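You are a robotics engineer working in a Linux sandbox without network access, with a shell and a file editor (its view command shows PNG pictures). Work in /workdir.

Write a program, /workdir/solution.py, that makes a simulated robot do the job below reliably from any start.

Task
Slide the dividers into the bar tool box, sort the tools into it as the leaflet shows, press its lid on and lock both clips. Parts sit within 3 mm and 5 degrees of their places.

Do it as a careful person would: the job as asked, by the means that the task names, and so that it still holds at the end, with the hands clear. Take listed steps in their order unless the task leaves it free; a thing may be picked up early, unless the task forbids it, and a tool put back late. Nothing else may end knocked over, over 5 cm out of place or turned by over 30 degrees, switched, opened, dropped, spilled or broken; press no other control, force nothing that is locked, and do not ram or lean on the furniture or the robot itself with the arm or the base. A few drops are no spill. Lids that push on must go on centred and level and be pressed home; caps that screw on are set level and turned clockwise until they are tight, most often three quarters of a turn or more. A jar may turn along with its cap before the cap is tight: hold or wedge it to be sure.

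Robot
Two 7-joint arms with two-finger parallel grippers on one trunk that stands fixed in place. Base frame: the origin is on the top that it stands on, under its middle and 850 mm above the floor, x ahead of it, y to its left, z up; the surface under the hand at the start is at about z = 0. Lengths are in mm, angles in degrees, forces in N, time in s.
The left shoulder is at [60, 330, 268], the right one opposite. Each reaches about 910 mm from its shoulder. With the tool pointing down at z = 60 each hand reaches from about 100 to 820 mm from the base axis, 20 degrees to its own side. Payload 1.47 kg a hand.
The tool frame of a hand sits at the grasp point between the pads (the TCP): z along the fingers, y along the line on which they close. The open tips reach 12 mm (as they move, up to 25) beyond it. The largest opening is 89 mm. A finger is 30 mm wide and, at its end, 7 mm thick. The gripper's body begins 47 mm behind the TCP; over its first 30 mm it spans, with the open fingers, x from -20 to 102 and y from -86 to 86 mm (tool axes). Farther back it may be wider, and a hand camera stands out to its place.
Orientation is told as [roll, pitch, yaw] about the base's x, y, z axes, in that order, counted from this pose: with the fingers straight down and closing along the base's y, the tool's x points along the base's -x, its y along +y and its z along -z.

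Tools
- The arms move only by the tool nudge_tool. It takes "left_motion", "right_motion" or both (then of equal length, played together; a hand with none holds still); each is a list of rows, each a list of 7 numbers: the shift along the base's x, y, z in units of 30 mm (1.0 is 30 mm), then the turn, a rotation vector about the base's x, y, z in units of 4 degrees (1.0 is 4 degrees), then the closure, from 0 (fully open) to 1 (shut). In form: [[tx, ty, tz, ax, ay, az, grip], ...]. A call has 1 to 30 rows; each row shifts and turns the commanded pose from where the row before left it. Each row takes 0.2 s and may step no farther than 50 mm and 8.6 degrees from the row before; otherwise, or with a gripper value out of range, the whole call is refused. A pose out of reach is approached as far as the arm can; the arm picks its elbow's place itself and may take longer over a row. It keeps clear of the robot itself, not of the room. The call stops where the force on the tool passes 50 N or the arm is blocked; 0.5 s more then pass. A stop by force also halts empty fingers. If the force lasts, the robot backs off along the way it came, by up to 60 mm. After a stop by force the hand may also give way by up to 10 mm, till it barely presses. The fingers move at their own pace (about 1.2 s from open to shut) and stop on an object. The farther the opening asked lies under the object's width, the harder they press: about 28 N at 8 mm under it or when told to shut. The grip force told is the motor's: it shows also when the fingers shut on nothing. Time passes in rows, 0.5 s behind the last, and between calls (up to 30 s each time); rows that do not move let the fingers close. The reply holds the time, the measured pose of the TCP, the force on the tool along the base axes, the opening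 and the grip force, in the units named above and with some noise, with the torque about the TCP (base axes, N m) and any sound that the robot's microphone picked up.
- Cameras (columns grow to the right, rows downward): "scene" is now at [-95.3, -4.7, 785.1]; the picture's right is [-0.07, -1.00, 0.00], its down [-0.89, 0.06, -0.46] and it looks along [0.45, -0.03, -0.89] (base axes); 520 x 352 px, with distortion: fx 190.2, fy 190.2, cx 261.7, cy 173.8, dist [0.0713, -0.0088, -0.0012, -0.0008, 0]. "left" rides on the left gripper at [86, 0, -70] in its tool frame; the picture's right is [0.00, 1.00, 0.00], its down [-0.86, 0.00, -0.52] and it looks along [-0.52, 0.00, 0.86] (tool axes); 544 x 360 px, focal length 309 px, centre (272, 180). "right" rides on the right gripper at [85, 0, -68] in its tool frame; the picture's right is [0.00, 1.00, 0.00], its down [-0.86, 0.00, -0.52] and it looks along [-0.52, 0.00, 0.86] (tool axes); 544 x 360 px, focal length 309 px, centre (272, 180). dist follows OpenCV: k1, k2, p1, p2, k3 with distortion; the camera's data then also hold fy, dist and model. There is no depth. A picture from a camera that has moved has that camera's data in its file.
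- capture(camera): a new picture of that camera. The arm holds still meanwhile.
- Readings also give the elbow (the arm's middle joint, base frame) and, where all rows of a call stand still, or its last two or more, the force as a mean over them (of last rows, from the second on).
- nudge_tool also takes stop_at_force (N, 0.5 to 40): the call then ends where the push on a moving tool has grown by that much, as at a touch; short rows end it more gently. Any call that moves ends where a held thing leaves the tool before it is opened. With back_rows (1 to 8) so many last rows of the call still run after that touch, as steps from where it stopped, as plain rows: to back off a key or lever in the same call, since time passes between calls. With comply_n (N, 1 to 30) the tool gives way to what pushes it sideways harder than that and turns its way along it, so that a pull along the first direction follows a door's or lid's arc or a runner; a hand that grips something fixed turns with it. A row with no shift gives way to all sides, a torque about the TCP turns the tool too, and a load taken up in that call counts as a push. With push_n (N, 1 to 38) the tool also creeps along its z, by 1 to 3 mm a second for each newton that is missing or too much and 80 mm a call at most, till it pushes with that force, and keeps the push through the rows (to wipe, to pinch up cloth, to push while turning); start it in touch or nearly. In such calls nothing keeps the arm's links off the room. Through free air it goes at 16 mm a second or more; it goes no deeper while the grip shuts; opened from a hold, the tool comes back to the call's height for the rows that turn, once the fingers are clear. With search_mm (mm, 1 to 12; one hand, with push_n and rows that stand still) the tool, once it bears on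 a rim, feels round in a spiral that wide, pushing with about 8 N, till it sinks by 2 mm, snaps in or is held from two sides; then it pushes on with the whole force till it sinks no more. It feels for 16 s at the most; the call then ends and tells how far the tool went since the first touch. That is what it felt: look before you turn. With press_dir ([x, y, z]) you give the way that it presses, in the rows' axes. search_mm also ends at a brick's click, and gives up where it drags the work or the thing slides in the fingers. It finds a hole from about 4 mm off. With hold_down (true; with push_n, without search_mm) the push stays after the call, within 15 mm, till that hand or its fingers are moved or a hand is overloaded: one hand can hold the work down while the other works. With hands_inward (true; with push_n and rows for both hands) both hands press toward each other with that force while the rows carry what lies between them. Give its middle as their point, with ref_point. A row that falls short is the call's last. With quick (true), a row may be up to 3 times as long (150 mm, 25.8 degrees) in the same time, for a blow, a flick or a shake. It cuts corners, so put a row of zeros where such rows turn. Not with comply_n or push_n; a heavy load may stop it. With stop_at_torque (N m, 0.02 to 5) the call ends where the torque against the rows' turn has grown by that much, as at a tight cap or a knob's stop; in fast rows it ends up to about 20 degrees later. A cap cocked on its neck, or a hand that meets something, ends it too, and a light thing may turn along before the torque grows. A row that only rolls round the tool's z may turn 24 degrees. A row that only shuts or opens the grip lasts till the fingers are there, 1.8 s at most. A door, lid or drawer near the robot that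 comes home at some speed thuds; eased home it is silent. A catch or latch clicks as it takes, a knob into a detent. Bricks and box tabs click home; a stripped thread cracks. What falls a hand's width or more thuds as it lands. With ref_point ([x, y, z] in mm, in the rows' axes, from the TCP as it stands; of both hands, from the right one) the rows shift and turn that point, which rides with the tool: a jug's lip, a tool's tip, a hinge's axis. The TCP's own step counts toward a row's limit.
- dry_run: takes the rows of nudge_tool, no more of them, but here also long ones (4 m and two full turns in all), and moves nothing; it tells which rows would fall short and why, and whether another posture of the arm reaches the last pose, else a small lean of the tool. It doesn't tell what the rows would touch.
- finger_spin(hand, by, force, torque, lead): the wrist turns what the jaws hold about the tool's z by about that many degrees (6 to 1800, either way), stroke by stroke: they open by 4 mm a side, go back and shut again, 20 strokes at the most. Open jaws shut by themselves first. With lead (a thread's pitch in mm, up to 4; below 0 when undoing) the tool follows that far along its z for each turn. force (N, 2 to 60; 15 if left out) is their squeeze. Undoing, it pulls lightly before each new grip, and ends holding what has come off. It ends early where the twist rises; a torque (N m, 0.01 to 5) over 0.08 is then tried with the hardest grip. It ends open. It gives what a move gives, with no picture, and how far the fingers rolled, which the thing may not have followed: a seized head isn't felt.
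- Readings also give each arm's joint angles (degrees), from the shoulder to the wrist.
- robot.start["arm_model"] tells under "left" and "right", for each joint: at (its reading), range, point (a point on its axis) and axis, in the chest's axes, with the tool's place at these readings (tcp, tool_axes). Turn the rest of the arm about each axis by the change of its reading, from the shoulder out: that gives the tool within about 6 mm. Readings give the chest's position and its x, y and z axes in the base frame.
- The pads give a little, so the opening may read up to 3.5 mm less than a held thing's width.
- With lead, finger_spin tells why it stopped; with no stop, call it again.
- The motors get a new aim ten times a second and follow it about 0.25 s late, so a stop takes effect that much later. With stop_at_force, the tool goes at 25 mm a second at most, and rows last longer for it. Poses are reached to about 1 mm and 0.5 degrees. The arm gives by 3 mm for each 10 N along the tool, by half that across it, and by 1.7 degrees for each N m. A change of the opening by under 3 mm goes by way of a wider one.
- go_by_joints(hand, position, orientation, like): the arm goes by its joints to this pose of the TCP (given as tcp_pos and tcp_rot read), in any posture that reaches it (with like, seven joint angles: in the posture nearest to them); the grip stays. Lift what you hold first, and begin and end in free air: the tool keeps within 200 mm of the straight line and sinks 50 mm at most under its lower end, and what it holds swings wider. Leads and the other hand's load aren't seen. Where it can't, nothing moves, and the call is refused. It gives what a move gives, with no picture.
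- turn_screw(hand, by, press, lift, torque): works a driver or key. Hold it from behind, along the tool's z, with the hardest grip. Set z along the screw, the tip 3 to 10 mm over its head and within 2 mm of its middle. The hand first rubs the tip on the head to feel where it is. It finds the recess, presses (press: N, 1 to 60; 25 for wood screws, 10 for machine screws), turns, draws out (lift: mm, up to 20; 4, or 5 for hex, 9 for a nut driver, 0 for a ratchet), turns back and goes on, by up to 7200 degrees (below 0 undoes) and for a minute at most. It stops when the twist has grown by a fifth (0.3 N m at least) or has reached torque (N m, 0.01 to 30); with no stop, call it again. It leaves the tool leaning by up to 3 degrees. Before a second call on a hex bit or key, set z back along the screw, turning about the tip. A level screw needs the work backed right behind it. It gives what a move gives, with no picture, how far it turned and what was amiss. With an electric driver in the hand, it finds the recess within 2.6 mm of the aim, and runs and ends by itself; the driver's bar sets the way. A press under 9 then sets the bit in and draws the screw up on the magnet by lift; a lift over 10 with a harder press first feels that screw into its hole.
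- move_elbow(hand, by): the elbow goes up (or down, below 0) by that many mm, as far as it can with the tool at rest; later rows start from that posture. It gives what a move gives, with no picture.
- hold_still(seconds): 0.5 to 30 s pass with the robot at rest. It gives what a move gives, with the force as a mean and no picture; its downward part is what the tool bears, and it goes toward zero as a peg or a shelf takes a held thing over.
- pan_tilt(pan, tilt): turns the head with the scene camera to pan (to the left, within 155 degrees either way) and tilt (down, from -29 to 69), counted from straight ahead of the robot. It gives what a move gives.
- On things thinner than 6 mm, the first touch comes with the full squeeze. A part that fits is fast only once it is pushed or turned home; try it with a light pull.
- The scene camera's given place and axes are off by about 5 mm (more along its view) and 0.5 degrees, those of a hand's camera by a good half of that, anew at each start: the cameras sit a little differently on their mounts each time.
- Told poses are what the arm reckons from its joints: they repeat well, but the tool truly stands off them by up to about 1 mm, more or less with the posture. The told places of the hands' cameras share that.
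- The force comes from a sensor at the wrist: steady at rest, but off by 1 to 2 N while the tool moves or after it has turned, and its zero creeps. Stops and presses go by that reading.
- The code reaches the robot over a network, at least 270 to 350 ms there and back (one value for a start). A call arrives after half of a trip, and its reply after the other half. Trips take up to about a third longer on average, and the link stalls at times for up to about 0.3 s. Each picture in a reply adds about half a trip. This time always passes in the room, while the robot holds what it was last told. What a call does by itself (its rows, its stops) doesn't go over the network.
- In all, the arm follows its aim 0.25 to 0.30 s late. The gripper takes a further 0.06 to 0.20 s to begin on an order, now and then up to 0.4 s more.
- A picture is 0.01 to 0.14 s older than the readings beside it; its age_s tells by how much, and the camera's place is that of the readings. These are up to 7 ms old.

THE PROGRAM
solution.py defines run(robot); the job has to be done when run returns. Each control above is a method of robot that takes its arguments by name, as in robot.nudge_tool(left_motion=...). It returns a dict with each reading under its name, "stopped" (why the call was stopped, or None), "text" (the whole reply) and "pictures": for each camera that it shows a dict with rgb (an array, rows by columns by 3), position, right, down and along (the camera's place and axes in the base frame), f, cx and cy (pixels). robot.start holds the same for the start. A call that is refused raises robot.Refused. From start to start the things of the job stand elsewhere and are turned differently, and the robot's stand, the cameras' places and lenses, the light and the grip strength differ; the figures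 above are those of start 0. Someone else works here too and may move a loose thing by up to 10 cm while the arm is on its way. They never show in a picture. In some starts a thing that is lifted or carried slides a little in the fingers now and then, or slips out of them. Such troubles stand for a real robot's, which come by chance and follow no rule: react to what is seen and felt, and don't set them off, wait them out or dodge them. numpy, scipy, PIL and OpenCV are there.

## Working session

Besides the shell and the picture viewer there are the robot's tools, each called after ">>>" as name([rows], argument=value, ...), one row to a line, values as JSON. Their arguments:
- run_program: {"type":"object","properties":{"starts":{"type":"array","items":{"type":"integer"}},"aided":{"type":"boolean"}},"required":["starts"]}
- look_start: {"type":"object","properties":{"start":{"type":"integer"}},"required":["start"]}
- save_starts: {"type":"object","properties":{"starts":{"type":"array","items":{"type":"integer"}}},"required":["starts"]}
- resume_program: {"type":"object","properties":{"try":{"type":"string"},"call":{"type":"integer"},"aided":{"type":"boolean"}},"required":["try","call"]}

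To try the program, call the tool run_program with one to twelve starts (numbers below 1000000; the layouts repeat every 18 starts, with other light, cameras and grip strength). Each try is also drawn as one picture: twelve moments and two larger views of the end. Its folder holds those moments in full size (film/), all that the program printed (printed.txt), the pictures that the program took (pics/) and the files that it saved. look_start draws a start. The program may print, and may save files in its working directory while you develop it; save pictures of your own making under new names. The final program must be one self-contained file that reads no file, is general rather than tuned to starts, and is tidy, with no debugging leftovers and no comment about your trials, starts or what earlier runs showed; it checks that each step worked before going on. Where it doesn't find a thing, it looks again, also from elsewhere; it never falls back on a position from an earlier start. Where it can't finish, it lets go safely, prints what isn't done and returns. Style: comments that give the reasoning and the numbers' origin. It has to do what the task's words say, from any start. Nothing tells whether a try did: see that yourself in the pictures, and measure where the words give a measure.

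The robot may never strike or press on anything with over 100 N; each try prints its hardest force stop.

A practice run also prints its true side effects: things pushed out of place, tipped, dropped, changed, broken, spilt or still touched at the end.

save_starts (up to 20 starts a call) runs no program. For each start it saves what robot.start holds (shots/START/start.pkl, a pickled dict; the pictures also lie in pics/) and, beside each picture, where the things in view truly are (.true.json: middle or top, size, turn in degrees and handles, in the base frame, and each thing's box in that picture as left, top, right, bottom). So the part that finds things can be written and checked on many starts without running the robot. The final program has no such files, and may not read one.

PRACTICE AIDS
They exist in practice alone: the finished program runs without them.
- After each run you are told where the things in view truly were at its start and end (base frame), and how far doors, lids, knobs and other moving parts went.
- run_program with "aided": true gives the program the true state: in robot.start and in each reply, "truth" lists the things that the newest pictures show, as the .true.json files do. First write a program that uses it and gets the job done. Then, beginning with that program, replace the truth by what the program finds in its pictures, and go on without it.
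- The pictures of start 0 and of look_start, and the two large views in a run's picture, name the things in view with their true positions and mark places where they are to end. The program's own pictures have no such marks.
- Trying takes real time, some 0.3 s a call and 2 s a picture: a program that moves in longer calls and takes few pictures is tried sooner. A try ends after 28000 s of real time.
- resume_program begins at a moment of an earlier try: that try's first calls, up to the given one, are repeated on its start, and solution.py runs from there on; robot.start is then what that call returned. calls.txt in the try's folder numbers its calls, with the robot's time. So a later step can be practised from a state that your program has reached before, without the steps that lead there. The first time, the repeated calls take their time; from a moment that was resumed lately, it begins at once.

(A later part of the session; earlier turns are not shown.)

```bash
cd /workdir/dev; cat p3_things.py
```

```text
# ---------------------------------------------------------------------------------------------
# The things.  Their sizes were measured in pictures and by touch.
# ---------------------------------------------------------------------------------------------

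FLOOR, DIVIDER_TOP, RIM = 4.0, 59.5, 86.0       # heights in the box
TRAY_FLOOR = 6.0
HALF_TURN = pose(yaw=180)

# The tool's pose in a thing's frame, the width that is gripped, and the opening on the way in.
Grasp = collections.namedtuple('Grasp', 'cost frame width opening')


def pinch(at, width, yaw=0.0, pitch=0.0, inset=0.0):
    """The tool's pose with the finger tips `inset` beyond a point."""
    return tool_pose(at, yaw, pitch) @ pose([0, 0, inset - tip_reach(width)])


class Hold:
    """Moves a held thing by its own poses, which are given in some frame."""

    def __init__(self, arm, in_hand, frame):
        self.arm, self.in_hand, self.frame = arm, in_hand, frame

    def tool(self, where):
        return self.frame @ where @ inverse(self.in_hand)

    def go(self, where, step=30.0):
        self.arm.steer(self.tool(where), step)

    def feel(self, where, force, step=5.0):
        return self.arm.feel(self.tool(where), force, step)

    def set_down(self, where, force=3.0):
        """Lower the thing till it stands.  It may hang some 15 mm lower than it was gripped."""
        self.go(raised(where, 80))
        return self.feel(raised(where, -3), force) < 20


class Thing:
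    """How a thing looks, how it is gripped and how it goes into its place in the box."""

    half = None                 # half of its size along its own axes
    pieces = None
    sure = 0.6                  # the least agreement of its outlines with a close view
    near_enough = 2.0           # the task allows 3; the rest is for the error of the measurement
    round = False               # the same all round its z axis
    squeeze_to = 0.0            # the opening that is asked for to hold it
    slack = 6.0                 # how far the fingers can open in its compartment
    carry_height = 120.0        # of its lowest point; the standing whisk reaches to 111

    def __init__(self, name, place=None):
        self.name, self.place = name, place
        self.pose = None
        self.packed = False

    def spins(self):
        """The turns about its z axis that leave it as it was."""
        return [pose(yaw=yaw) for yaw in range(0, 360, 18 if self.round else 180)]

    def rests(self):
        """The ways in which it can lie on the table, the handiest first."""
        return [pose()]

    def rough_grasps(self):
        """Grasps that serve to set it down elsewhere, or to stand it up."""
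        return self.grasps()

    def heights(self, frame):
        """Its lowest and its highest point."""
        reach = abs(frame[2, :3]) * self.half
        reach = length(reach[:2]) + reach[2] if self.round else reach.sum()
        return frame[2, 3] - reach, frame[2, 3] + reach

    def covers(self, points):
        return (abs(apply(inverse(self.pose), points)) < self.half + 4).all(-1).any()

    def balls(self):
        radius = np.clip(self.half.min(), 6, 27)
        rows = [np.linspace(-h, h, int(np.ceil(h / 20)) + 1) for h in (self.half - radius).clip(0)]
        return np.array([(*middle, radius) for middle in itertools.product(*rows)])

    def blocks(self):
        top = self.heights(self.pose)[1]
        if self.round and abs(self.pose[2, 2]) > 0.99:
            return [block(*self.pose[:2, 3], top, radius=self.half[0])]
        plan = np.float32(apply(self.pose, slab(*self.half))[:, :2])
        middle, (long, wide), yaw = cv2.minAreaRect(plan)
        return [block(*middle, top, long / 2, wide / 2, yaw=yaw)]

    def close_view(self, arm):
        top = at_height(self.pose, self.heights(self.pose)[1])
        return arm.look(top[:3, 3], 170 + 0.6 * self.half[0])

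    def misplacement(self, box):
        """The shift, in the box's axes, and the angle by which it is off its place."""
        now = inverse(box) @ self.pose
        angle = angle_between(now[:3, 2], self.place[:3, 2])
        if not self.round:
            angle = max(angle, abs(wrap(angle_between(now[:3, 0], self.place[:3, 0]), 180)))
        return now[:3, 3] - self.place[:3, 3], angle

    def confined(self, frame):
        """A pose in the box as it was seen, corrected for what is known by other means."""
        return frame

    def releases(self, grasp):
        """The poses in the box in which it may be let go."""
        return [self.place, self.place @ HALF_TURN]

    def put(self, hold, where):
        """Bring it down from above the box; tells whether it felt right."""
        return hold.set_down(where)

    def nudge(self, job, shift):
        """Correct a small misplacement without lifting it; False if that cannot be done."""
        return False


class Box(Thing):
    half = np.array([127, 97, 43.0])
    sure = 0.4
    clips = [Piece(slab((end * 142, end * 153.5), 43.5, (53,)), BLUE, 1,
                   lambda points: abs(points[:, 0]) > 147) for end in (1, -1)]
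    pieces = clips + [Piece(slab(119.3, 90.3, (RIM,), 5), DARK),
                      Piece(slab(123, 94, (RIM,), 6), LIGHT),
                      Piece(slab(120.6, 90.8, (FLOOR,), 3), ANY, 0.5)]
    # The label and the dividers' guides tell its front from its back.
    marks = [Piece(slab(30, (-92,), (41, 57)), ANY, 2)] + [
        Piece(apply(pose([x, y, 0], yaw=yaw), slab((-4, 0), 3.5, (FLOOR, 48)))) for x, y, yaw in
        ((120, 41.5, 0), (-120, 41.5, 180), (-120, -25, 180), (-40.5, -90, -90), (40.5, -90, -90))]

    def heights(self, frame):
        return frame[2, 3], frame[2, 3] + RIM

    def blocks(self):
        """The walls, the open clips and their hinges."""
        return blocks_in(self.pose, [part for s in (1, -1) for part in (
            (s * 123.5, 0, RIM, 3.5, 97), (0, s * 93.5, RIM, 127, 3.5),
            (s * 140, 0, 60, 14, 45), (s * 130, 0, 74, 5, 52))])

    def close_view(self, arm):
        """From 270 above, the whole box fits into a picture that lies along it."""
        middle, yaw = apply(self.pose, [0, 0, 50]), heading(self.pose[:, 0])
        try:
            return arm.look(middle, 270, spins=(yaw, yaw + 180), tilts=(0, 15))
        except NoWay:
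            return arm.look(middle, 330)


class Divider(Thing):
    near_enough = 2.8

    def __init__(self, name, size, place):
        super().__init__(name, place)
        self.half = np.array([size / 2, 1.5, 27.5])
        self.pieces = [Piece(slab(*self.half), BLUE)]
        self.proud = np.inf     # how far it stands above its seat, at the most, as last felt

    def grasps(self):
        # A cross divider has ribs in its middle; held beside them it tilts when it slides.
        spots = [(0, 3)] if self.half[0] != 64 else [(0, 13), (23, 3), (-23, 3), (40, 3), (-40, 3)]
        return [Grasp(abs(pitch) / 15 + shallow / 7 + abs(x) / 12,
                      pinch([x, 0, 10.5 - width + shallow], width, 0, pitch), width, width + 14)
                for x, width in spots for shallow in (0, 7) for pitch in (0, 20, -20)
                if not (x and pitch)]

    def confined(self, frame):
        """Its ends are hidden in the guides, but the walls leave it no room to shift that way."""
        across = self.place[:3, 1] * (inverse(self.place) @ frame)[1, 3]
        return pose(self.place[:3, 3] + across + UP * np.clip(self.proud, 0, 45), frame[:3, :3])

    def misplacement(self, box):
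        """That of the worse end: one that has missed its guide is at least 5 off."""
        ends = [[-self.half[0], 0, 0], [self.half[0], 0, 0]]
        shifts = apply(inverse(box) @ self.pose, ends) - apply(self.place, ends)
        return max(shifts, key=length), super().misplacement(box)[1]

    def put(self, hold, where):
        """One end is laid against the box's wall and slid down it into the guide."""
        lead = -1 if where[:2, 0].sum() > 0 else 1
        corner = np.array([lead * self.half[0], 0, -27.5])
        # The long one has only 2 mm of play between two walls, so it enters one end first.
        tilt = 4 * lead * (self.half[0] > 100)

        def at(beyond, height, pitch=0.0):
            moved = pose(corner + [lead * beyond, 0, height - FLOOR], pitch=pitch)
            return where @ moved @ pose(-corner)

        hold.go(at(-3.5, RIM + 18, tilt))
        height = RIM - 9 + hold.feel(at(-3.5, RIM - 10, tilt), 3)
        hold.go(at(1.8, height, tilt), step=2)
        if tilt:
            hold.feel(at(1.6, height), 4, step=2)
        self.proud = hold.feel(at(1.0, FLOOR - 4), 6) - 4
        return self.proud < 16

    def nudge(self, job, shift):
        """One that is in its guides but stands proud is pressed home."""
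        if length(shift[:2]) > self.near_enough or shift[2] < 1:
            return False
        top = self.place @ pinch([0, 0, 27.5], 0, 90)
        arm, tool = job.reach_in([top, top @ HALF_TURN], 0, shift[2] + 10)
        before, self.proud = self.proud, arm.feel(raised(tool, -10), 12, step=3) - 10
        return self.proud < before - 1


class Charger(Thing):
    half = np.array([20, 12, 29.0])
    sure = 0.6
    pieces = [Piece(slab(19.5, 11.5, (12,), 2), LIGHT, 0.5),
              Piece(slab(20, 12, (-29, 13), 2), ANY, 1.5)]

    def grasps(self):
        return [Grasp(abs(pitch) / 15, pinch([0, 0, 3], 24, 0, pitch, 7), 24, 44)
                for pitch in (0, 15, -15, 30, -30)]

    def rests(self):
        return [pose(), pose(roll=90), pose(pitch=90)]

    def rough_grasps(self):
        return [Grasp(abs(pitch) / 30, pinch([0, 0, -3], width, yaw, pitch, -2), width, width + 16)
                for pitch in (0, 20, -20, 45, -45) for width, yaw in ((24, 0), (40, 90))]

    def releases(self, grasp):
        """A leaning hand has to lean away from the end wall."""
        return [where for where in super().releases(grasp) if (where @ grasp.frame)[0, 2] < 0.01]


class Roll(Thing):
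    half = np.array([29, 29, 20.0])
    sure, round, slack = 0.72, True, 5.0
    pieces = [Piece(ring(29, 20)), Piece(ring(20.2, 20), DARK, 2), Piece(ring(29, -20, 20))]

    def grasps(self):
        """Its compartment has no room for two fingers beside it, so its wall is pinched."""
        return [Grasp(0, pinch([20.7, 0, 4], 17, yaw), 16.7, 28) for yaw in (90, -90)]

    def rests(self):
        return [pose(), pose(pitch=90)]

    def rough_grasps(self):
        return [Grasp(abs(pitch) / 60, pinch([0, 0, 3], 58, 0, pitch, 5), 57.5, 78)
                for pitch in (0, 20, -20, 45, -45, 60, -60)]

    def releases(self, grasp):
        return [shifted(self.place, [-7, 0, 0])]        # leaves room for the outer finger

    def nudge(self, job, shift):
        """Fingers that are 10 apart just fill its hole and take it along."""
        if length(shift) > 14:
            return False
        hole = [shifted(self.place @ pinch([0, 0, 12], 5, yaw), shift) for yaw in (90, -90)]
        arm, tool = job.reach_in(hole, 0, 33)
        if arm.feel(tool, 3) < 2:
            arm.grip(10)
            arm.steer(shifted(tool, -job.box.pose[:3, :2] @ shift[:2] * 1.07), step=2)
            arm.grip(3)
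        return True


class Cup(Thing):
    half = np.array([26.3, 26.3, 24.0])
    sure, round, slack = 0.7, True, 10.0
    squeeze_to = 45.0           # thin plastic: this presses with about 15 N
    pieces = [Piece(ring(26.8, 24), LIGHT, 0.5), Piece(ring(24.8, 24), DARK, 0.5),
              Piece(ring(26.3, 24)),
              Piece(np.vstack([ring(25, 22), ring(17, -24)]), ANY, 1, lambda p: p[:, 2] < 18)]

    def grasps(self):
        return [Grasp(abs(pitch) / 15, pinch([0, 0, 20], 52, 0, pitch, 8), 51.5, 72)
                for pitch in (0, 15, -15, 30, -30)]

    def rests(self):
        return [pose(), pose(pitch=79), pose(pitch=180)]

    def rough_grasps(self):
        return [Grasp(0, pinch([0, 0, 22], 52, 0, pitch, 5), 51.5, 72)
                for pitch in (0, 40, -40, 60, -60)]


class Whisk(Thing):
    half = np.array([27, 27, 52.5])
    sure, round, slack = 0.48, True, 4.0
    pieces = [Piece(ring(27, 52)), Piece(ring(27, -52, 52)),
              Piece(np.vstack([ring(23.5, 46), ring(11, -5)]), DARK)]

    def grasps(self):
        """Aslant, so that the hand clears the table both while it stands and when it lies."""
        return [Grasp(abs(60 - abs(pitch)) / 20, pinch([0, 0, 36], 54, 0, pitch, 5), 53.2, 76)
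                for pitch in (60, -60, 75, -75, 45, -45, 85, -85)]

    def rests(self):
        return [pose(), pose(pitch=90)]

    def rough_grasps(self):
        return [Grasp(0, pinch([0, 0, 36], 54, 0, pitch, 5), 53.2, 72)
                for pitch in (0, 20, -20, 45, -45, 60, -60)]

    def releases(self, grasp):
        """Its foot is on the floor, the held end 12 degrees up: only the tips fit beside it."""
        return [pose([78, -77.5, FLOOR], roll=12) @ pose([0, 52.5, 27], roll=-90)
                @ pose(yaw=90 * np.sign(grasp.frame[0, 2]))]

    def put(self, hold, where):
        hold.go(shifted(where, [0, 3, 92]))
        hold.feel(shifted(where, [0, 3, 25]), 3)
        return hold.feel(raised(where, -3), 3) < 20

    def nudge(self, job, shift):
        """Pressed on by two tips 44 apart, it rolls in between them and can be drawn along."""
        if length(shift) > 20 or abs(shift[2]) > 5:
            return False
        astride = [pinch(self.place[:3, 3] + [0, shift[1], 13], 44, yaw) for yaw in (90, -90)]
        arm, tool = job.reach_in(astride, 44, 20)
        arm.feel(tool, 5, step=2)
        if abs(shift[1]) > 1.5:
            pressing = raised(arm.aim, -1.5)
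            arm.move(pressing, shifted(pressing, -job.box.pose[:3, 1] * shift[1]), step=1.5)
        arm.move(raised(arm.aim, 6), step=2)
        return True


def bundle(half_length):
    """Seven straws: six of them lie round the middle one."""
    ends = [6.7 * np.exp(1j * turn) + 3.3 * np.exp(1j * (turn + aside))
            for turn in np.arange(6) * np.pi / 3 for aside in (-0.4, 0.4)]
    return np.array([(x, p.real, p.imag) for x in (-half_length, half_length) for p in ends])


class Straws(Thing):
    """The hand does not fit into their lane, so one end is set down and the other let sink."""

    half = np.array([100, 10, 9.0])
    slack, carry_height = 4.0, 150.0
    incline = skid = off_wall = None

    def grasps(self):
        return [Grasp(pitch / 20 + abs(roll) / 4,
                      pose([84 - pitch / 3, 0, pitch / 4 + abs(roll) / 5], roll=roll)
                      @ pinch([0, 0, -6], 20, 0, pitch) @ spin, 19.2, 27)
                for roll in (0, 15, -15) for pitch in (0, 20) for spin in self.spins()
                if not (roll and pitch)]

    def blocks(self):
        return blocks_in(self.pose, [(0, 0, 3, 100, 10), (0, 0, 9, 100, 6.5)])

    def releases(self, grasp):
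        roll = np.degrees(np.arctan(grasp.frame[2, 1] / grasp.frame[1, 1]))
        return [shifted(self.place, [0, 0.7, 0]) @ spin
                @ pose([self.skid - 100, 0, -9], pitch=-self.incline)
                @ pose([100, 0, 9], roll=-roll) for spin in self.spins()]

    def put(self, hold, where):
        hold.go(shifted(where, [0, -self.off_wall, 100]))
        left = hold.feel(shifted(where, [0, -self.off_wall, 5]), 2)
        if left > 25:
            return False
        hold.go(raised(where, 5 + 1.2 * left), step=2)
        hold.feel(raised(where, -4), 1.5, step=2)
        return True


class WhiteStraws(Straws):
    sure = 0.45
    pieces = [Piece(bundle(100), LIGHT), Piece(bundle(13.2), GREEN)]
    incline, skid, off_wall = 28.5, 5.0, 4.0    # the outer finger has to stay above the rim


class BlackStraws(Straws):
    sure = 0.3
    pieces = [Piece(bundle(100), DARK, 2),
              Piece(bundle(14), LIGHT, 1, lambda points: abs(points[:, 0]) > 13.9)]
    incline, skid, off_wall = 19.5, 1.0, 0.0    # the inner finger has to stay above the divider


class Lid(Thing):
    half = np.array([127, 97, 18.0])
    sure, slack = 0.65, 16.0
    pieces = [Piece(slab(48, 7, (10, 18), 1), BLUE),            # the handle
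              Piece(slab(119, 89, (-8,), 4), YELLOW),           # inside its blue seal
              Piece(slab(127, 97, (-18, -5), 2))]

    def grasps(self):
        return [Grasp(abs(pitch) / 10, pinch([0, 0, 2 + abs(pitch) / 6], 14, 0, pitch), 14, 40)
                for pitch in (0, 20, -20)]

    def blocks(self):
        return blocks_in(self.pose, [(0, 0, -5, 127, 97), (0, 0, 18, 48, 7)])

    def put(self, hold, where):
        hold.go(raised(where, 25))
        hold.arm.heard = ''
        left = hold.feel(raised(where, -8), 15, step=3)
        return 'snap' in hold.arm.heard or left < 9.5


def packing_list():
    """The leaflet's steps in their order, with each thing's place in the box."""
    return [
        Divider('long divider', 238, pose([0, 41.5, 31.5])),
        Divider('left cross divider', 128, pose([-40.5, -25, 31.5], yaw=90)),
        Divider('right cross divider', 128, pose([40.5, -25, 31.5], yaw=90)),
        Divider('short divider', 77, pose([-81, -25, 31.5])),
        Charger('charger', pose([-81, 8.25, 33])),
        Roll('sticker roll', pose([-81, -58.25, 24])),
        *(Cup(f'cup {n + 1}', pose([0, -25, 28 + 14 * n])) for n in range(3)),
        Whisk('whisk', pose([81, -25, 31], roll=-90)),
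        WhiteStraws('white straws', pose([0, 79.3, 13])),
        BlackStraws('black straws', pose([0, 58.7, 13])),
        Lid('lid', pose([0, 0, 97]))]
```

```bash
cd /workdir/dev; sed -n 1,300p p4_job.py
```

```text
# ---------------------------------------------------------------------------------------------
# The job
# ---------------------------------------------------------------------------------------------

TABLE_MIDDLE, TABLE_REACH = pose([300, 0, 0]), (360, 660)       # all that the hands can get at
LEAFLET = [Piece(apply(pose(pitch=27), slab((0,), 210, 148.5)), LIGHT)]     # A3, leaning back
LEAFLET_EDGES = [Piece(slab(67, 210, (z,)), LIGHT, 1, lambda p, z=z: p[:, 0] * z > 5000)
                 for z in (-132, 132)]
PITCHERS = [Piece(corners * scale + at, cue)
            for scale, at in ((1, 0), ([0.95, 0.95, 0.9], [159, -130, 0]))
            for corners, cue in ((ring(92, 298), LIGHT),
                                 (np.vstack([ring(96, 270, 295), ring(72, 0)]), ANY))]
TRAY = [Piece(slab(140, 155, (10,), 8), YELLOW)]
RACK = [(0, 0, 0), (75, -40, 0), (-75, -40, 0), (-95, -80, 0)]      # the dividers' pegs on a tray

STRAIGHT_ENOUGH = 3.5       # the task allows 5 degrees

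Route = collections.namedtuple('Route', 'cost arm grasp spin joints where into_box')


def views_of(frame, views, count=3):
    """The views that show a pose nearest to their middle."""
    point = frame[None, :3, 3]
    views = sorted(views, key=lambda view: abs(view.project(point)[0] - view.centre)
                   + 300 * (not view.shows(view.project(point))[0]))
    return views[:count]


def detect(pieces, start, views, radius, turns=(0,), count=4, settle=None):
    """(agreement, pose) for the likeliest poses of a thing, the best first."""
    found = []
    for frame in search(pieces, start, views, radius, turns, count):
        frame = settle(frame) if settle else frame
        near = views_of(frame, views)
        frame = fit(pieces, frame, near, (0, 1, 5) if len(turns) > 1 else (0, 1),
                    reaches=(5, 3, 2, 1.5))
        found.append((agreement(pieces, frame, near), frame))
    return sorted(found, key=lambda option: -option[0])


def polish(pieces, frame, views, free=(0, 1, 5)):
    """(agreement, pose) after fits from all round a pose: one alone can stick at a wrong edge."""
    best = agreement(pieces, frame, views), frame
    level = rot(2, heading(frame[:, int(abs(frame[2, 0]) > 0.7)]))
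    offsets = [(x, y, 0) for x in range(-25, 26, 5) for y in (-5, 0, 5) if abs(x * y) <= 25]
    for _ in range(3):
        score, frame = best
        for offset in offsets:
            found = fit(pieces, shifted(frame, level @ offset), views, free)
            best = max(best, (agreement(pieces, found, views), found), key=lambda pair: pair[0])
        if best[0] < score + 0.02:
            break
    return best


class Job:
    def __init__(self, robot):
        self.robot = robot
        self.room = Room()
        self.arms = left, right = Arm(robot, 'left', self.room), Arm(robot, 'right', self.room)
        left.other, right.other = right, left
        self.box = Box('box')
        self.things = packing_list()
        self.trays = []
        self.open_clips = {'right clip': 0, 'left clip': 180}
        # The arms' ideas of one spot differ by 2 to 3 mm, so each goes by its own camera.
        self.box_seen_by = None
        self.working = left

    # Finding things

    def note(self, thing, frame):
        thing.pose = frame
        self.room.groups[thing.name] = thing.blocks()

    def ground(self, point):
        """The height of what a thing stands on there."""
        for frame, half, height in [(self.box.pose, (120, 90), FLOOR)] + [
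                (tray, (140, 155), TRAY_FLOOR) for tray in self.trays]:
            if frame is not None and all(abs(apply(inverse(frame), point)[:2]) < half):
                return height
        return 0.0

    def grounded(self, thing, frame):
        if thing is self.box:
            return at_height(frame, 0)
        return raised(frame, self.ground(frame[:3, 3]) - thing.heights(frame)[0])

    def spot(self, thing, views, start, radius, turn=180, count=3, sure=None):
        """Find a thing within so many mm and degrees of a pose, where no other one is known."""
        step = min(15, 300 / length(thing.half[:2]))
        turns = (0,) if thing.round else np.arange(-turn, turn, step)
        for score, frame in detect(thing.pieces, start, views, radius, turns, count,
                                   lambda frame: self.grounded(thing, frame)):
            if score >= (sure or thing.sure) and not self.taken(thing, frame):
                self.note(thing, frame)
                return True
        return False

    def taken(self, thing, frame):
        """Whether a thing in this pose would run through another one."""
        if thing is self.box:
            lid = self.things[-1]
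            return lid.pose is not None and lid.covers(apply(frame, UP * 20))
        spine = apply(frame, np.outer(np.linspace(-0.7, 0.7, 21), [thing.half[0], 0, 0]))
        return any(other.covers(spine) for other in self.things
                   if other is not thing and other.pose is not None)

    def note_leaflet(self, frame):
        slope = [(0.51 * z + 33, 0, z + 5, 100, 210) for z in range(0, 265, 12)]
        beside = [(200, -600, 200, 200, 380)]           # a basket and bottles stand to its right
        self.room.groups['leaflet'] = blocks_in(at_height(frame, 0), slope + beside)

    def find_tall_things(self):
        """The leaflet and two pitchers stand in the arms' way; the head's camera finds them."""
        views = []
        for pan in (0, 25):
            self.robot.pan_tilt(pan=pan, tilt=56)
            views.append(View(self.robot.capture(camera='scene')['pictures']['scene']))
        found = []
        for rough, pieces in ((LEAFLET_EDGES, LEAFLET), (PITCHERS, PITCHERS)):
            start = pose([650, 0, 133 * (pieces is LEAFLET)])
            frames = [fit(pieces, frame, views, reaches=(12, 8, 8)) for frame in
                      search(rough, start, views, (250, 700), range(-30, 31, 3), 5, step=5)]
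            found.append(max(frames, key=lambda frame: agreement(pieces, frame, views)))
        leaflet, pitchers = found
        self.note_leaflet(leaflet)
        # Bodies and handles, 15 mm larger than they are because this camera is coarse.
        self.room.groups['pitchers'] = [
            block(*apply(pitchers, top), radius=radius) for top, radius in (
                ((-8, -8, 309), 112), ((-109, 30, 280), 40),
                ((140, -138, 285), 108), ((15, -160, 260), 35))]
        self.room.groups['unseen'] = [block(300, y, 260, 500, 200) for y in (900, -900)]
        return leaflet

    def survey(self, aside=0):
        """Pictures of the whole table, from 430 above it."""
        views = []
        for arm in self.arms[::-1]:
            for x, y in ((340, 540), (430, 330), (450, 90), (270, 180), (120, 110)):
                target = [x + aside, arm.side * (y - aside), 0]
                spins = arm.outward(target) + 90 + aside + np.array([0, 30, -30])
                try:
                    views.append(arm.look(target, 430, spins))
                except NoWay:
                    continue
        return views

    def calibrate(self, arm):
        """Views of the box from several sides agree only if the camera's mount is right."""
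        views, frame = [], self.box.pose
        for x, distance, spin in ((-90, 340, 0), (0, 270, 0), (0, 270, 180), (90, 340, 180)):
            for turn in (0, 30, -30):
                try:
                    views.append(arm.look(apply(frame, [x, 0, 50]), distance,
                                          [heading(frame[:, 0]) + spin + turn]))
                    break
                except NoWay:
                    continue
        # The box has many parallel edges, so a fit has to begin within 3 mm of the truth.
        fits = []
        for guess in itertools.product((-3, 3), (-3, 3), (-9, -3, 3, 9)):
            arm.mount[:] = pose(guess)
            start = search(Box.pieces, frame, views, 12, np.arange(-3, 4, 1.5))[0]
            found = fit(Box.pieces, start, views, mount=arm.mount)
            fits.append((agreement(Box.pieces, found, views), found, arm.mount.copy()))
        _, frame, arm.mount[:] = max(fits, key=lambda option: option[0])
        frame = fit(Box.pieces, frame, views, mount=arm.mount)
        self.note(self.box, max((frame, frame @ HALF_TURN),
                                key=lambda frame: agreement(Box.marks, frame, views)))
        return views

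    def take_stock(self):
        for arm in self.arms:
            arm.park()
        leaflet = self.find_tall_things()
        views, lid = [], self.things[-1]
        for aside in (0, 50, -50):
            views += self.survey(aside)
            self.trays = [frame for _, frame in detect(TRAY, TABLE_MIDDLE, views, TABLE_REACH,
                                                       np.arange(0, 180, 1.5))[:2]]
            # The lid comes first because it could be taken for the box.
            self.spot(lid, views, raised(TABLE_MIDDLE, 24), TABLE_REACH, 90)
            if self.spot(self.box, views, TABLE_MIDDLE, TABLE_REACH, 90, 6, sure=0.3):
                break
        else:
            raise Trouble('the box is nowhere to be seen')
        for tray in self.trays:
            self.room.ground += blocks_in(tray, [(0, 0, TRAY_FLOOR, 140, 155)])
        for arm in self.arms:
            views += self.calibrate(arm)
        self.note_leaflet(fit(LEAFLET, leaflet, views, reaches=(25, 15, 8, 5)))
        dividers = self.things[:4]
        rack = [Piece(slab(*divider.half) + at, BLUE) for divider, at in zip(dividers, RACK)]
        score, frame = detect(rack, raised(TABLE_MIDDLE, TRAY_FLOOR + 27.5), views, TABLE_REACH,
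                              np.arange(0, 360, 2), 12)[0]
        if score > 0.5:
            self.room.groups['pegs'] = blocks_in(frame, [(0, -40, -20, 135, 46)])
            for divider, at in zip(dividers, RACK):
                self.note(divider, frame @ pose(at))
        for thing in sorted(self.things[4:], key=lambda thing: isinstance(thing, Cup)):
            self.spot(thing, views, raised(TABLE_MIDDLE, thing.half[2] + 3), TABLE_REACH, 90, 8,
                      sure=0.85 * thing.sure)

    def hunt(self, thing):
        """Search the whole table again, and then from other standpoints."""
        for aside in (0, 50, -50):
            if self.spot(thing, self.survey(aside), raised(TABLE_MIDDLE, thing.half[2] + 3),
                         TABLE_REACH, 90, 10, sure=0.85 * thing.sure):
                return
        raise Trouble(f'the {thing.name} is nowhere to be seen')

    def locate(self, thing, arm):
        """A close view of a thing, which is sought farther and farther if it has been moved."""
        for attempt in range(5):
            before, view = thing.pose, thing.close_view(arm)
            if self.spot(thing, [view], before, 18, 12, 2):
                if length(difference(before, thing.pose)[0]) < 12:
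                    return view
            elif attempt or not self.spot(thing, [arm.look(before[:3, 3], 400)], before, 130, 90):
                self.hunt(thing)
        raise Trouble(f'the {thing.name} cannot be made out')

    def see_box(self, arm):
        view = self.locate(self.box, arm)
        self.box_seen_by = arm
        return view

    def still_there(self, thing, arm):
        """A quick check with a picture from wherever the hand is."""
        views = [arm.view()]
        frame = fit(thing.pieces, thing.pose, views, (0, 1), reaches=(3, 1.5))
        return agreement(thing.pieces, frame, views) > 0.6 * thing.sure

    def near_place(self, thing):
        shift, angle = thing.misplacement(self.box.pose)
        return length(shift[:2]) < 25 and angle < 25

    def inspect(self, thing, arm):
        """Measure where a thing has come to lie in the box."""
        self.forget(thing)
        views = [self.see_box(arm)]
        start = self.box.pose @ thing.place
        turns = (0,) if thing.round and start[2, 2] > 0.9 else np.arange(-12, 13, 3)
        score, frame = detect(thing.pieces, start, views, 12, turns, 2)[0]
        if score < 0.6 * thing.sure:
            raise Trouble('it is not to be seen near its place')
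        self.note(thing, self.box.pose @ thing.confined(inverse(self.box.pose) @ frame))

    def forget(self, thing):
        thing.pose = None
        self.room.groups.pop(thing.name, None)

    # Choosing how to take a thing

    def contents(self):
        return ['box'] + [thing.name for thing in self.things if thing.packed]

    @staticmethod
    def hover(tool, thing, in_hand):
        return raised(tool, thing.carry_height - thing.heights(tool @ in_hand)[0])

    @staticmethod
    def easiest(arm, paths, width, ignore):
        """(cost, index, first posture) of the best of some straight ways down."""
        best = (np.inf, None, None)
        if not paths:
            return best
        paths = np.array([np.linspace(*path, 4) for path in paths])
        gaps = arm.hand_gap(paths, width, ignore).min(1)
        for index in np.argsort(-gaps):
            tightness = max(45 - gaps[index], 0) / 12 + max(5 - gaps[index], 0) / 3
            if gaps[index] < 0 or tightness >= best[0]:
                break
            cost, joints = arm.plan(paths[index][[0, -1]])
            if cost + tightness < best[0]:
                best = (cost + tightness, index, joints)
        return best

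    def best_route(self, thing, grasps, releases, ignore, failed):
        """The arm and the grasp that suit both the pick and one of the releases best."""
        best = Route(np.inf, *[None] * 6)
        spins = thing.spins()
        around = self.contents() if self.ground(thing.pose[:3, 3]) == FLOOR else ['pegs']
        for grasp, arm in itertools.product(grasps, self.arms):
            def descents(frames):
                tools = [frame @ grasp.frame for frame in frames]
                return [(self.hover(tool, thing, inverse(grasp.frame)), tool) for tool in tools]

            cost = grasp.cost + 5 * sum(np.allclose(route.grasp.frame, grasp.frame)
                                        for route in failed if route.arm is arm)
            if cost >= best.cost:
                continue
            pick, spin, joints = self.easiest(arm, descents(thing.pose @ s for s in spins),
                                              grasp.opening, around + [thing.name])
            if cost + pick >= best.cost:
                continue
            frames = releases(grasp)
            put, index, _ = self.easiest(arm, descents(self.box.pose @ f for f in frames),
```

```bash
cd /workdir/dev; sed -n 300,560p p4_job.py; cat dbg.py; cat mk.sh
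```

```text
            put, index, _ = self.easiest(arm, descents(self.box.pose @ f for f in frames),
                                         grasp.width, ignore + [thing.name])
            if cost + pick + put < best.cost:
                best = Route(cost + pick + put, arm, grasp, spins[spin], joints, frames[index],
                             'box' in ignore)
        return best

    def free_spots(self, thing):
        """A few level spots on the table with much room round them."""
        points = np.mgrid[180:481:20, -560:561:20, 5:6].reshape(3, -1).T
        radius = length(thing.half[:2])
        gaps = self.room.gaps(np.c_[points, np.full(len(points), radius)], [thing.name],
                              self.arms[0].columns())
        spots = []
        for index in np.argsort(-np.minimum(gaps, 90) + abs(points[:, 1]) / 15):
            levels = {self.ground(point) for point in points[index] + ring(radius + 12, 0)[::3]}
            if (gaps[index] > 20 and len(levels) == 1
                    and all(length(points[index] - spot) > 150 for spot in spots)):
                spots.append(points[index])
            if len(spots) == 3:
                break
        return spots

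    def choose(self, thing, failed):
        """A route into the box or, failing that, to a spot where the thing can be gripped anew."""
        route = self.best_route(thing, thing.grasps(), thing.releases, self.contents(), failed)
        for rest in thing.rests():
            if route.cost < 15 or isinstance(thing, Divider):
                break
            frames = [inverse(self.box.pose) @ self.grounded(thing, pose(spot, yaw=yaw) @ rest)
                      for spot in self.free_spots(thing) for yaw in range(0, 360, 45)]
            detour = self.best_route(thing, thing.rough_grasps(), lambda _: frames, [], failed)
            route = min(route, detour, key=lambda option: option.cost)
        if route.arm is None:
            raise NoWay(f'no hand can get at the {thing.name}')
        return route

    # Packing

    def pick(self, thing, route):
        """Grip and lift a thing; returns its pose in the tool's frame."""
        arm, grasp = route.arm, route.grasp
        in_hand, tool = inverse(grasp.frame), thing.pose @ route.spin @ grasp.frame
        arm.grip(grasp.opening)
        arm.travel(self.hover(tool, thing, in_hand), route.joints)
        arm.steer(raised(tool, 42))
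        if not (self.near_place(thing) or self.still_there(thing, arm)) or arm.feel(tool, 4) > 3:
            raise Trouble('it was not where it had been seen')
        arm.grip(thing.squeeze_to)
        if abs(arm.width - grasp.width) > 2.5:
            missed = Trouble(f'the fingers closed to {arm.width} mm instead of {grasp.width}')
            arm.grip(grasp.opening)
            raise missed
        # The pads centre and align the thing; along them it stays where it was.
        in_hand[::2, 3][:2] = (inverse(arm.pose) @ thing.pose)[::2, 3][:2]
        arm.load = place_balls(in_hand, thing.balls())
        self.forget(thing)
        arm.move(raised(arm.aim, 14), step=7)
        arm.move(self.hover(arm.aim, thing, in_hand))
        return in_hand

    def deliver(self, thing, route, in_hand):
        """Carry a thing to the box and bring it down; where it catches, try a little beside."""
        arm = route.arm
        for aside in (0, 0, 2, -2, 3.5, -3.5):
            hold, where = Hold(arm, in_hand, self.box.pose), route.where @ pose([0, aside, 0])
            above = self.hover(hold.tool(where), thing, in_hand)
            arm.travel(above, arm.plan([above, hold.tool(where)])[1])
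            self.still_there(self.box, arm)
            self.box_seen_by = None
            if thing.put(hold, where):
                return
            arm.move(self.hover(arm.aim, thing, in_hand), step=15)
        raise Trouble('it does not go down into its place')

    def transfer(self, thing, failed):
        """Move a thing into the box."""
        seen_by = self.box_seen_by if self.near_place(thing) else None
        route = self.choose(thing, failed)
        for _ in range(3):
            if route.arm is seen_by:
                break
            if self.near_place(thing):
                self.inspect(thing, route.arm)
            else:
                if route.arm is not self.box_seen_by:
                    self.see_box(route.arm)
                self.locate(thing, route.arm)
            seen_by, route = route.arm, self.choose(thing, failed)
        self.working = arm = route.arm
        origin = thing.pose @ route.spin
        try:
            arm.other.park()
            in_hand = self.pick(thing, route)
            try:
                if not route.into_box:
                    return self.put_down(thing, route, in_hand, self.box.pose @ route.where)
                self.deliver(thing, route, in_hand)
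            except Trouble:
                if arm.load is not None:
                    self.put_down(thing, route, in_hand, origin)
                raise
            arm.let_go(arm.width + thing.slack)
            self.note(thing, self.box.pose @ thing.place)
        except NoWay:
            failed.append(route)
            raise
        finally:
            self.withdraw(arm)

    def put_down(self, thing, route, in_hand, where):
        arm, hold = route.arm, Hold(route.arm, in_hand, np.eye(4))
        above = self.hover(hold.tool(where), thing, in_hand)
        self.withdraw(arm)
        arm.travel(above, arm.plan([above, hold.tool(where)])[1])
        hold.set_down(where)
        arm.let_go(route.grasp.opening)
        self.note(thing, where)

    @staticmethod
    def withdraw(arm):
        if arm.aim[2, 3] < 165:
            arm.move(raised(arm.aim, 10), at_height(arm.aim, 175))

    def reach_in(self, tools, width, height):
        """Bring the hand that last saw the box above the best of some poses in the box."""
        arm, tools = self.working, [self.box.pose @ tool for tool in tools]
        paths = [(at_height(tool, 160), tool) for tool in tools]
        inside = ['box'] + [thing.name for thing in self.things]
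        cost, index, joints = self.easiest(arm, paths, width, inside)
        if not np.isfinite(cost):
            self.working = arm.other
            raise NoWay(f'the {arm.name} hand does not reach into the box')
        arm.grip(width)
        arm.travel(paths[index][0], joints)
        arm.steer(raised(tools[index], height))
        return arm, tools[index]

    def pack(self, thing):
        failed, reason = [], 'it does not stay in its place'
        for attempt in range(12):
            try:
                if thing.pose is None:
                    self.hunt(thing)
                if self.near_place(thing):
                    self.inspect(thing, self.working)
                    shift, angle = thing.misplacement(self.box.pose)
                    off = max(length(shift) / thing.near_enough, angle / STRAIGHT_ENOUGH)
                    if off < (1 if attempt < 3 else 1.3) or isinstance(thing, Straws):
                        thing.packed = True
                        return
                    nudged = thing.nudge(self, shift)
                    self.withdraw(self.working)
                    if nudged:
                        continue
                self.transfer(thing, failed)
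            except Trouble as trouble:
                reason = trouble
                print(f'{thing.name}: {trouble}')
        raise Trouble(f'{thing.name}: {reason}')

    # The clips

    def clip_ways(self, end):
        """Ways for one hand to sweep a clip shut, the easiest first."""
        ways = []
        for arm, pitch, roll, flip in itertools.product(
                self.arms, (0, 20, 30, 40), (0, 25, -25), (0, 180)):
            if not (pitch or roll):
                continue
            sweep, width = (FROM_BELOW, 0 if roll else 60) if pitch else (FROM_BESIDE, WIDEST)
            side = -1 if roll > 0 else 1
            corner = pose(roll=roll) @ tool_pose([0, 0, 0], 0, pitch) @ pose(
                [-15, -side * width / 2, -tip_reach(width)], yaw=flip)
            path = np.array([end @ pose([x, side * y, z]) @ corner for x, y, z in sweep])
            gap = arm.hand_gap(path, width, self.contents()).min()
            cost = arm.plan(path[[0, 1, -1]])[0] if gap > 4 else np.inf
            if np.isfinite(cost):
                ways.append((cost + abs(roll) / 15 + max(30 - gap, 0) / 10, arm, width, path))
        return sorted(ways, key=lambda way: way[0])

    def clip_teams(self, end):
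        """Each way to sweep a clip, with a pose in which the other hand can steady the box."""
        for _, arm, width, path in self.clip_ways(end):
            sweeping, options = arm.plan(path[-1:])[1], []
            for (x, y), yaw, pitch in itertools.product(((-85, 0), (-60, 50), (-60, -50)),
                                                        range(0, 360, 90), (0, 25, -25)):
                press = end @ pinch([x, y, 90 + abs(pitch) / 4], 0, yaw, pitch)
                if arm.other.hand_gap(press, 0, self.contents()) > 10:
                    cost, joints = arm.other.plan([raised(press, 60), press], sweeping)
                    options.append((cost + abs(pitch) / 25 + abs(y) / 100, press, joints))
            for cost, press, joints in sorted(options, key=lambda option: option[0])[:3]:
                if np.isfinite(cost):
                    cost, first = arm.plan(path[[0, 1, -1]], joints)
                    if np.isfinite(cost):
                        yield arm, width, path, first, press, joints
                        break

    def sweep_clip(self, arm, width, path, first, press, joints):
        """The box slides at 1 N and a clip takes 5, so the other hand bears down on the lid."""
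        helper = arm.other
        arm.park()
        helper.grip(0)
        helper.travel(raised(press, 60), joints)
        helper.steer(raised(press, 12))
        helper.move(raised(helper.aim, -24), step=3, stop_at_force=4)
        helper.move(raised(helper.aim, -7), step=2)     # the arm gives, and presses with 15 N
        try:
            arm.grip(width)
            arm.travel(path[0], first)
            arm.steer(path[1])
            arm.steer(path[2], step=5)
            arm.heard = ''
            arm.move(*path[3:], step=4, stop_at_force=18)
            arm.move(raised(path[-2], 3), path[0], step=10)
            arm.park()
        finally:
            helper.move(raised(helper.aim, 8), step=2)
            helper.move(raised(helper.aim, 60))
        return 'click' in arm.heard

    def lock(self, name):
        end = self.box.pose @ pose(yaw=self.open_clips[name])
        for team in itertools.islice(self.clip_teams(end), 6):
            try:
                if self.sweep_clip(*team):
                    del self.open_clips[name]
                    return
            except NoWay as trouble:
                print(f'{name}: {trouble}')
        raise Trouble(f'the {name} does not lock')

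    def do(self):
        self.take_stock()
        for thing in self.things:
            self.pack(thing)
        for name in list(self.open_clips):
            self.lock(name)


FROM_BELOW = [(160, 30, 135), (160, 30, 38), (147.5, 30, 38), (147.5, 30, 48), (152, 30, 64),
              (151, 30, 72), (147, 30, 80), (141, 30, 84), (128, 30, 85)]
FROM_BESIDE = [(144, 52, 135), (144, 52, 45), (141, 36, 27), (141, 36, 62), (141, 33, 84),
               (128, 30, 85)]


def run(robot):
    job = Job(robot)
    try:
        job.do()
    except Trouble as trouble:
        undone = [thing.name for thing in job.things if not thing.packed] + list(job.open_clips)
        print(f'Stopped: {trouble}.  Not done: {", ".join(undone)}.')
    for arm in job.arms:
        job.withdraw(arm)
        arm.park()

# ---- development wrapper
import sys, time, pickle, traceback
class Spy:
    def __init__(s, robot):
        s._r = robot; s.start = robot.start; s.Refused = robot.Refused; s.truth = {}; s.n = 0; s.watch = None; s.tag = ''; s.last = robot.start; s.shots = open('shots.pks', 'wb')
        s.log = open('log.txt', 'w'); s.note(robot.start)
    def note(s, o):
        s.now = o.get('truth') or getattr(s, 'now', [])
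    def __getattr__(s, name):
        f = getattr(s._r, name)
        def call(**k):
            try: o = f(**k)
            except s.Refused as e:
                print('   REFUSED', name, e, k if name == 'go_by_joints' else '', file=s.log, flush=True); raise
            s.n += 1; s.note(o)
            if 'time_s' in o: s.last = o
            if name == 'capture':
                c = k['camera']; p = dict(o['pictures'][c]); im = p.pop('rgb'); p.update(png=cv2.imencode('.png', im)[1], tag=s.tag, hand=c, truth=o.get('truth'), call=s.n)
                if c != 'scene': p.update(pose=tool_pose(s.last[c + '_tcp_pos'], *s.last[c + '_tcp_rot'][::-1]), w=s.last[c + '_width'], mount=s.job.arms[c == 'right'].mount.copy(), box=s.job.box.pose, load=s.job.arms[c == 'right'].load)
                pickle.dump(p, s.shots); s.shots.flush()
            h = k.get('hand') or ('left' if 'left_motion' in k else 'right' if 'right_motion' in k else getattr(s, 'h', 'left')); s.h = h
            extra = [l for l in o['text'].split('\n') if not l.startswith(('time_s', 'left_', 'right_', 'chest', 'head', 'taken', 'left joints allow', 'right joints allow'))]
            opt = {a: b for a, b in k.items() if a not in ('hand', 'left_motion', 'right_motion', 'position', 'orientation', 'like')}
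            t = f'   #{s.n} {name[:5]} {h[0]} {opt or ""}'
            if h + '_motion' in k: t += ' d=' + str((np.sum(k[h + '_motion'], 0)[:3] * 30).round(1).tolist())
            if 'time_s' in o: t += f" t={o['time_s']} {o[h+'_tcp_pos']} {o[h+'_tcp_rot']} F{o[h+'_ft_force']} T{o[h+'_wrist_torque']} w={o[h+'_width']}/{o[h+'_finger_force']}"
            if name == 'go_by_joints': t += ' q' + str(np.round(o[h + '_joint angles']).astype(int).tolist())
            if s.watch and s.watch[1].load is not None:
                th, arm, hold = s.watch; P = arm.pose
                if 'time_s' in o: r = o[arm.name + '_tcp_rot']; P = tool_pose(o[arm.name + '_tcp_pos'], *r[::-1])
                C = [(apply(inverse(P), x['centre']) - hold[:3, 3], x) for x in s.now if x['name'] == TRUE[th.name[:4]]]
                if C: d, x = min(C, key=lambda c: length(c[0])); t += f" INHAND{d.round().astype(int).tolist()} tilt {x['tilt']}/{angle_between((P @ hold)[:3, 2], UP):.0f}"
            extra = [l.replace('the force on the tool changed by as much as was asked', 'FORCE').split('; the commanded')[0] for l in extra]
            print(t.replace(', ', ','), *extra, file=s.log, flush=True)
            return o
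        return call
TRUE = {'long': 'long divider', 'left': 'cross divider', 'righ': 'cross divider', 'shor': 'short divider', 'char': 'spare charger', 'stic': 'sticker roll', 'cup ': 'small measuring cup', 'whis': 'cased whisk', 'whit': 'straw bundle', 'blac': 'straw bundle', 'lid': 'tool box lid', 'box': 'bar tool box'}
RESUME = None; HOOK = None
def _near(th, p):
    C = [x for x in SPY.now if x['name'] == TRUE[th.name[:4]]]
    return min(C, key=lambda x: length(p - x['centre'])) if C else None
def _true_off(job, th):
    b = _near(job.box, np.zeros(3))
    if not b: return None
    B = pose([*b['centre'][:2], 0], yaw=heading(job.box.pose[:, 0])); x = _near(th, (B @ th.place)[:3, 3])
    return x and ((apply(inverse(B), x['centre']) - th.place[:3, 3]).round().astype(int).tolist(), x.get('tilt'), round(wrap(x['yaw'] - b['yaw'], 90)) if th.name[:3] not in ('cup', 'sti') else 0)
def _wrap(cls, name, before=None, after=None):
    f = getattr(cls, name)
    def g(*a, **k):
        old = SPY.tag; SPY.tag = name + ' ' + ' '.join(x.name for x in a if isinstance(x, Thing))
        if before: before(*a)
        try: r = f(*a, **k)
        finally: SPY.tag = old
        if after: after(r, *a)
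        return r
    setattr(cls, name, g)
_agreement = agreement; SCORES = []
def agreement(*a): SCORES.append(_agreement(*a)); return SCORES[-1]
def _scores(): o = np.sort(SCORES)[::-1][:4]; SCORES.clear(); return ' '.join('%.2f' % x for x in o)
def _spot(r, job, th, *a):
    x = r and _near(th, th.pose[:3, 3])
    print('SPOT', th.name, r, _scores(), *((th.pose[:3, 3].round(), 'err', th.pose[:3, 3] - x['centre'], round(wrap(heading(th.pose[:, 0]) - x['yaw'], 180), 1)) if x else ()))
def _insp(r, job, th, *a): print('INSPECT', th.name, _scores(), *((th.misplacement(job.box.pose)[0], round(th.misplacement(job.box.pose)[1], 1)) if th.pose is not None else ('LOST',)), 'true', _true_off(job, th))
def _save(job, th):
    print('STEP', getattr(th, 'name', th), 'call', SPY.n, 'cpu', round(time.process_time()))
    keep = [(o, o.robot) for o in (job, *job.arms)]
    for o, _ in keep: o.robot = None
    st = dict(things=[t.__dict__ for t in job.things + [job.box]], room=job.room.__dict__, arms=[(a.camera, a.mount, a.closure, a.aim) for a in job.arms], trays=job.trays)
    st['things'] = [{k: v for k, v in d.items() if k in ('pose', 'packed')} for d in st['things']]
    for o, r in keep: o.robot = r
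    pickle.dump(st, open(f'state{SPY.n}.pkl', 'wb'))
def _hunt(job, th):
    print('HUNT', th.name); SPY.hunts = SPY.__dict__.get('hunts', 0) + 1
    if SPY.hunts > 4: raise RuntimeError('too many hunts')
def _init(r, job, *a): SPY.job = job
def _picked(r, job, th, route): SPY.watch = (th, route.arm, r)
_wrap(Job, '__init__', None, _init); _wrap(Job, 'spot', lambda *a: SCORES.clear(), _spot); _wrap(Job, 'inspect', None, _insp); _wrap(Job, 'pack', _save); _wrap(Job, 'lock', _save)
_wrap(Job, 'still_there', lambda *a: SCORES.clear(), lambda r, job, th, arm: print('STILL', th.name, r, _scores()))
_wrap(Job, 'choose', None, lambda r, job, th, *a: print('CHOOSE', th.name, r.arm.name, round(r.cost, 1), 'grasp', round(r.grasp.cost, 1), r.grasp.width, '' if r.into_box else 'RELAY'))
_wrap(Job, 'pick', None, _picked); _wrap(Job, 'locate'); _wrap(Job, 'survey'); _wrap(Job, 'calibrate'); _wrap(Job, 'hunt', _hunt)
_wrap(Job, 'sweep_clip', lambda job, arm, w, *a: print('CLIP', arm.name, w))
_wrap(Arm, 'feel', None, lambda r, *a: r and print('   left', round(r, 1)))
_Ti = Trouble.__init__
def _trouble(s, *a): _Ti(s, *a); print('RAISE', type(s).__name__, *a)
Trouble.__init__ = _trouble
_run = run
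def run(robot):
    np.set_printoptions(precision=1, suppress=True, linewidth=200)
    spy = Spy(robot); out = sys.stdout; sys.stdout = spy.log; t0 = time.time()
    globals()['SPY'] = spy
    if RESUME:
        st = pickle.load(open(RESUME, 'rb')); s0 = pickle.load(open('/workdir/shots/0/start.pkl', 'rb'))
        spy.start = dict(s0, **{k: v for k, v in robot.hold_still(seconds=.5).items() if k != 'pictures'}); spy.last = spy.start
        def stock(job):
            for t, d in zip(job.things + [job.box], st['things']): t.__dict__.update(d)
            job.room.__dict__.update(st['room']); job.trays = st['trays']
            for a, d in zip(job.arms, st['arms']): a.camera, a.mount, a.closure, a.aim = d
        Job.take_stock = stock; pk = Job.pack; Job.pack = lambda job, th: th.packed or pk(job, th)
    if HOOK: HOOK()
    try:
        _run(spy)
        if 'truth' in robot.start:
            job = spy.job; spy.tag = 'final'; job.box.close_view(job.arms[1]); job.arms[1].park()
            O = {t.name: _true_off(job, t) for t in job.things}; bad = {n: o for n, o in O.items() if not o or length(o[0]) > 2.9 or abs(o[2]) > 4 or abs(wrap(o[1], 90)) > 4 and 'straw' not in n}
            print('FINAL', O); print('VERDICT', bad, [x.get('now') for x in spy.now if 'clip' in x['name']])
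    except Exception:
        traceback.print_exc(file=spy.log); print('CRASH', traceback.format_exc()[-300:], file=out)
    finally:
        print('real', round(time.time() - t0), 'cpu', round(time.process_time())); spy.log.flush(); sys.stdout = out
#!/bin/bash
# mk.sh [extra files...]
cd /workdir/dev; cat p0_head.py p2_eye.py p1_arm.py p3_things.py p4_job.py "$@" > ../solution.py; python3 -c "exec(open('../solution.py').read())"
```

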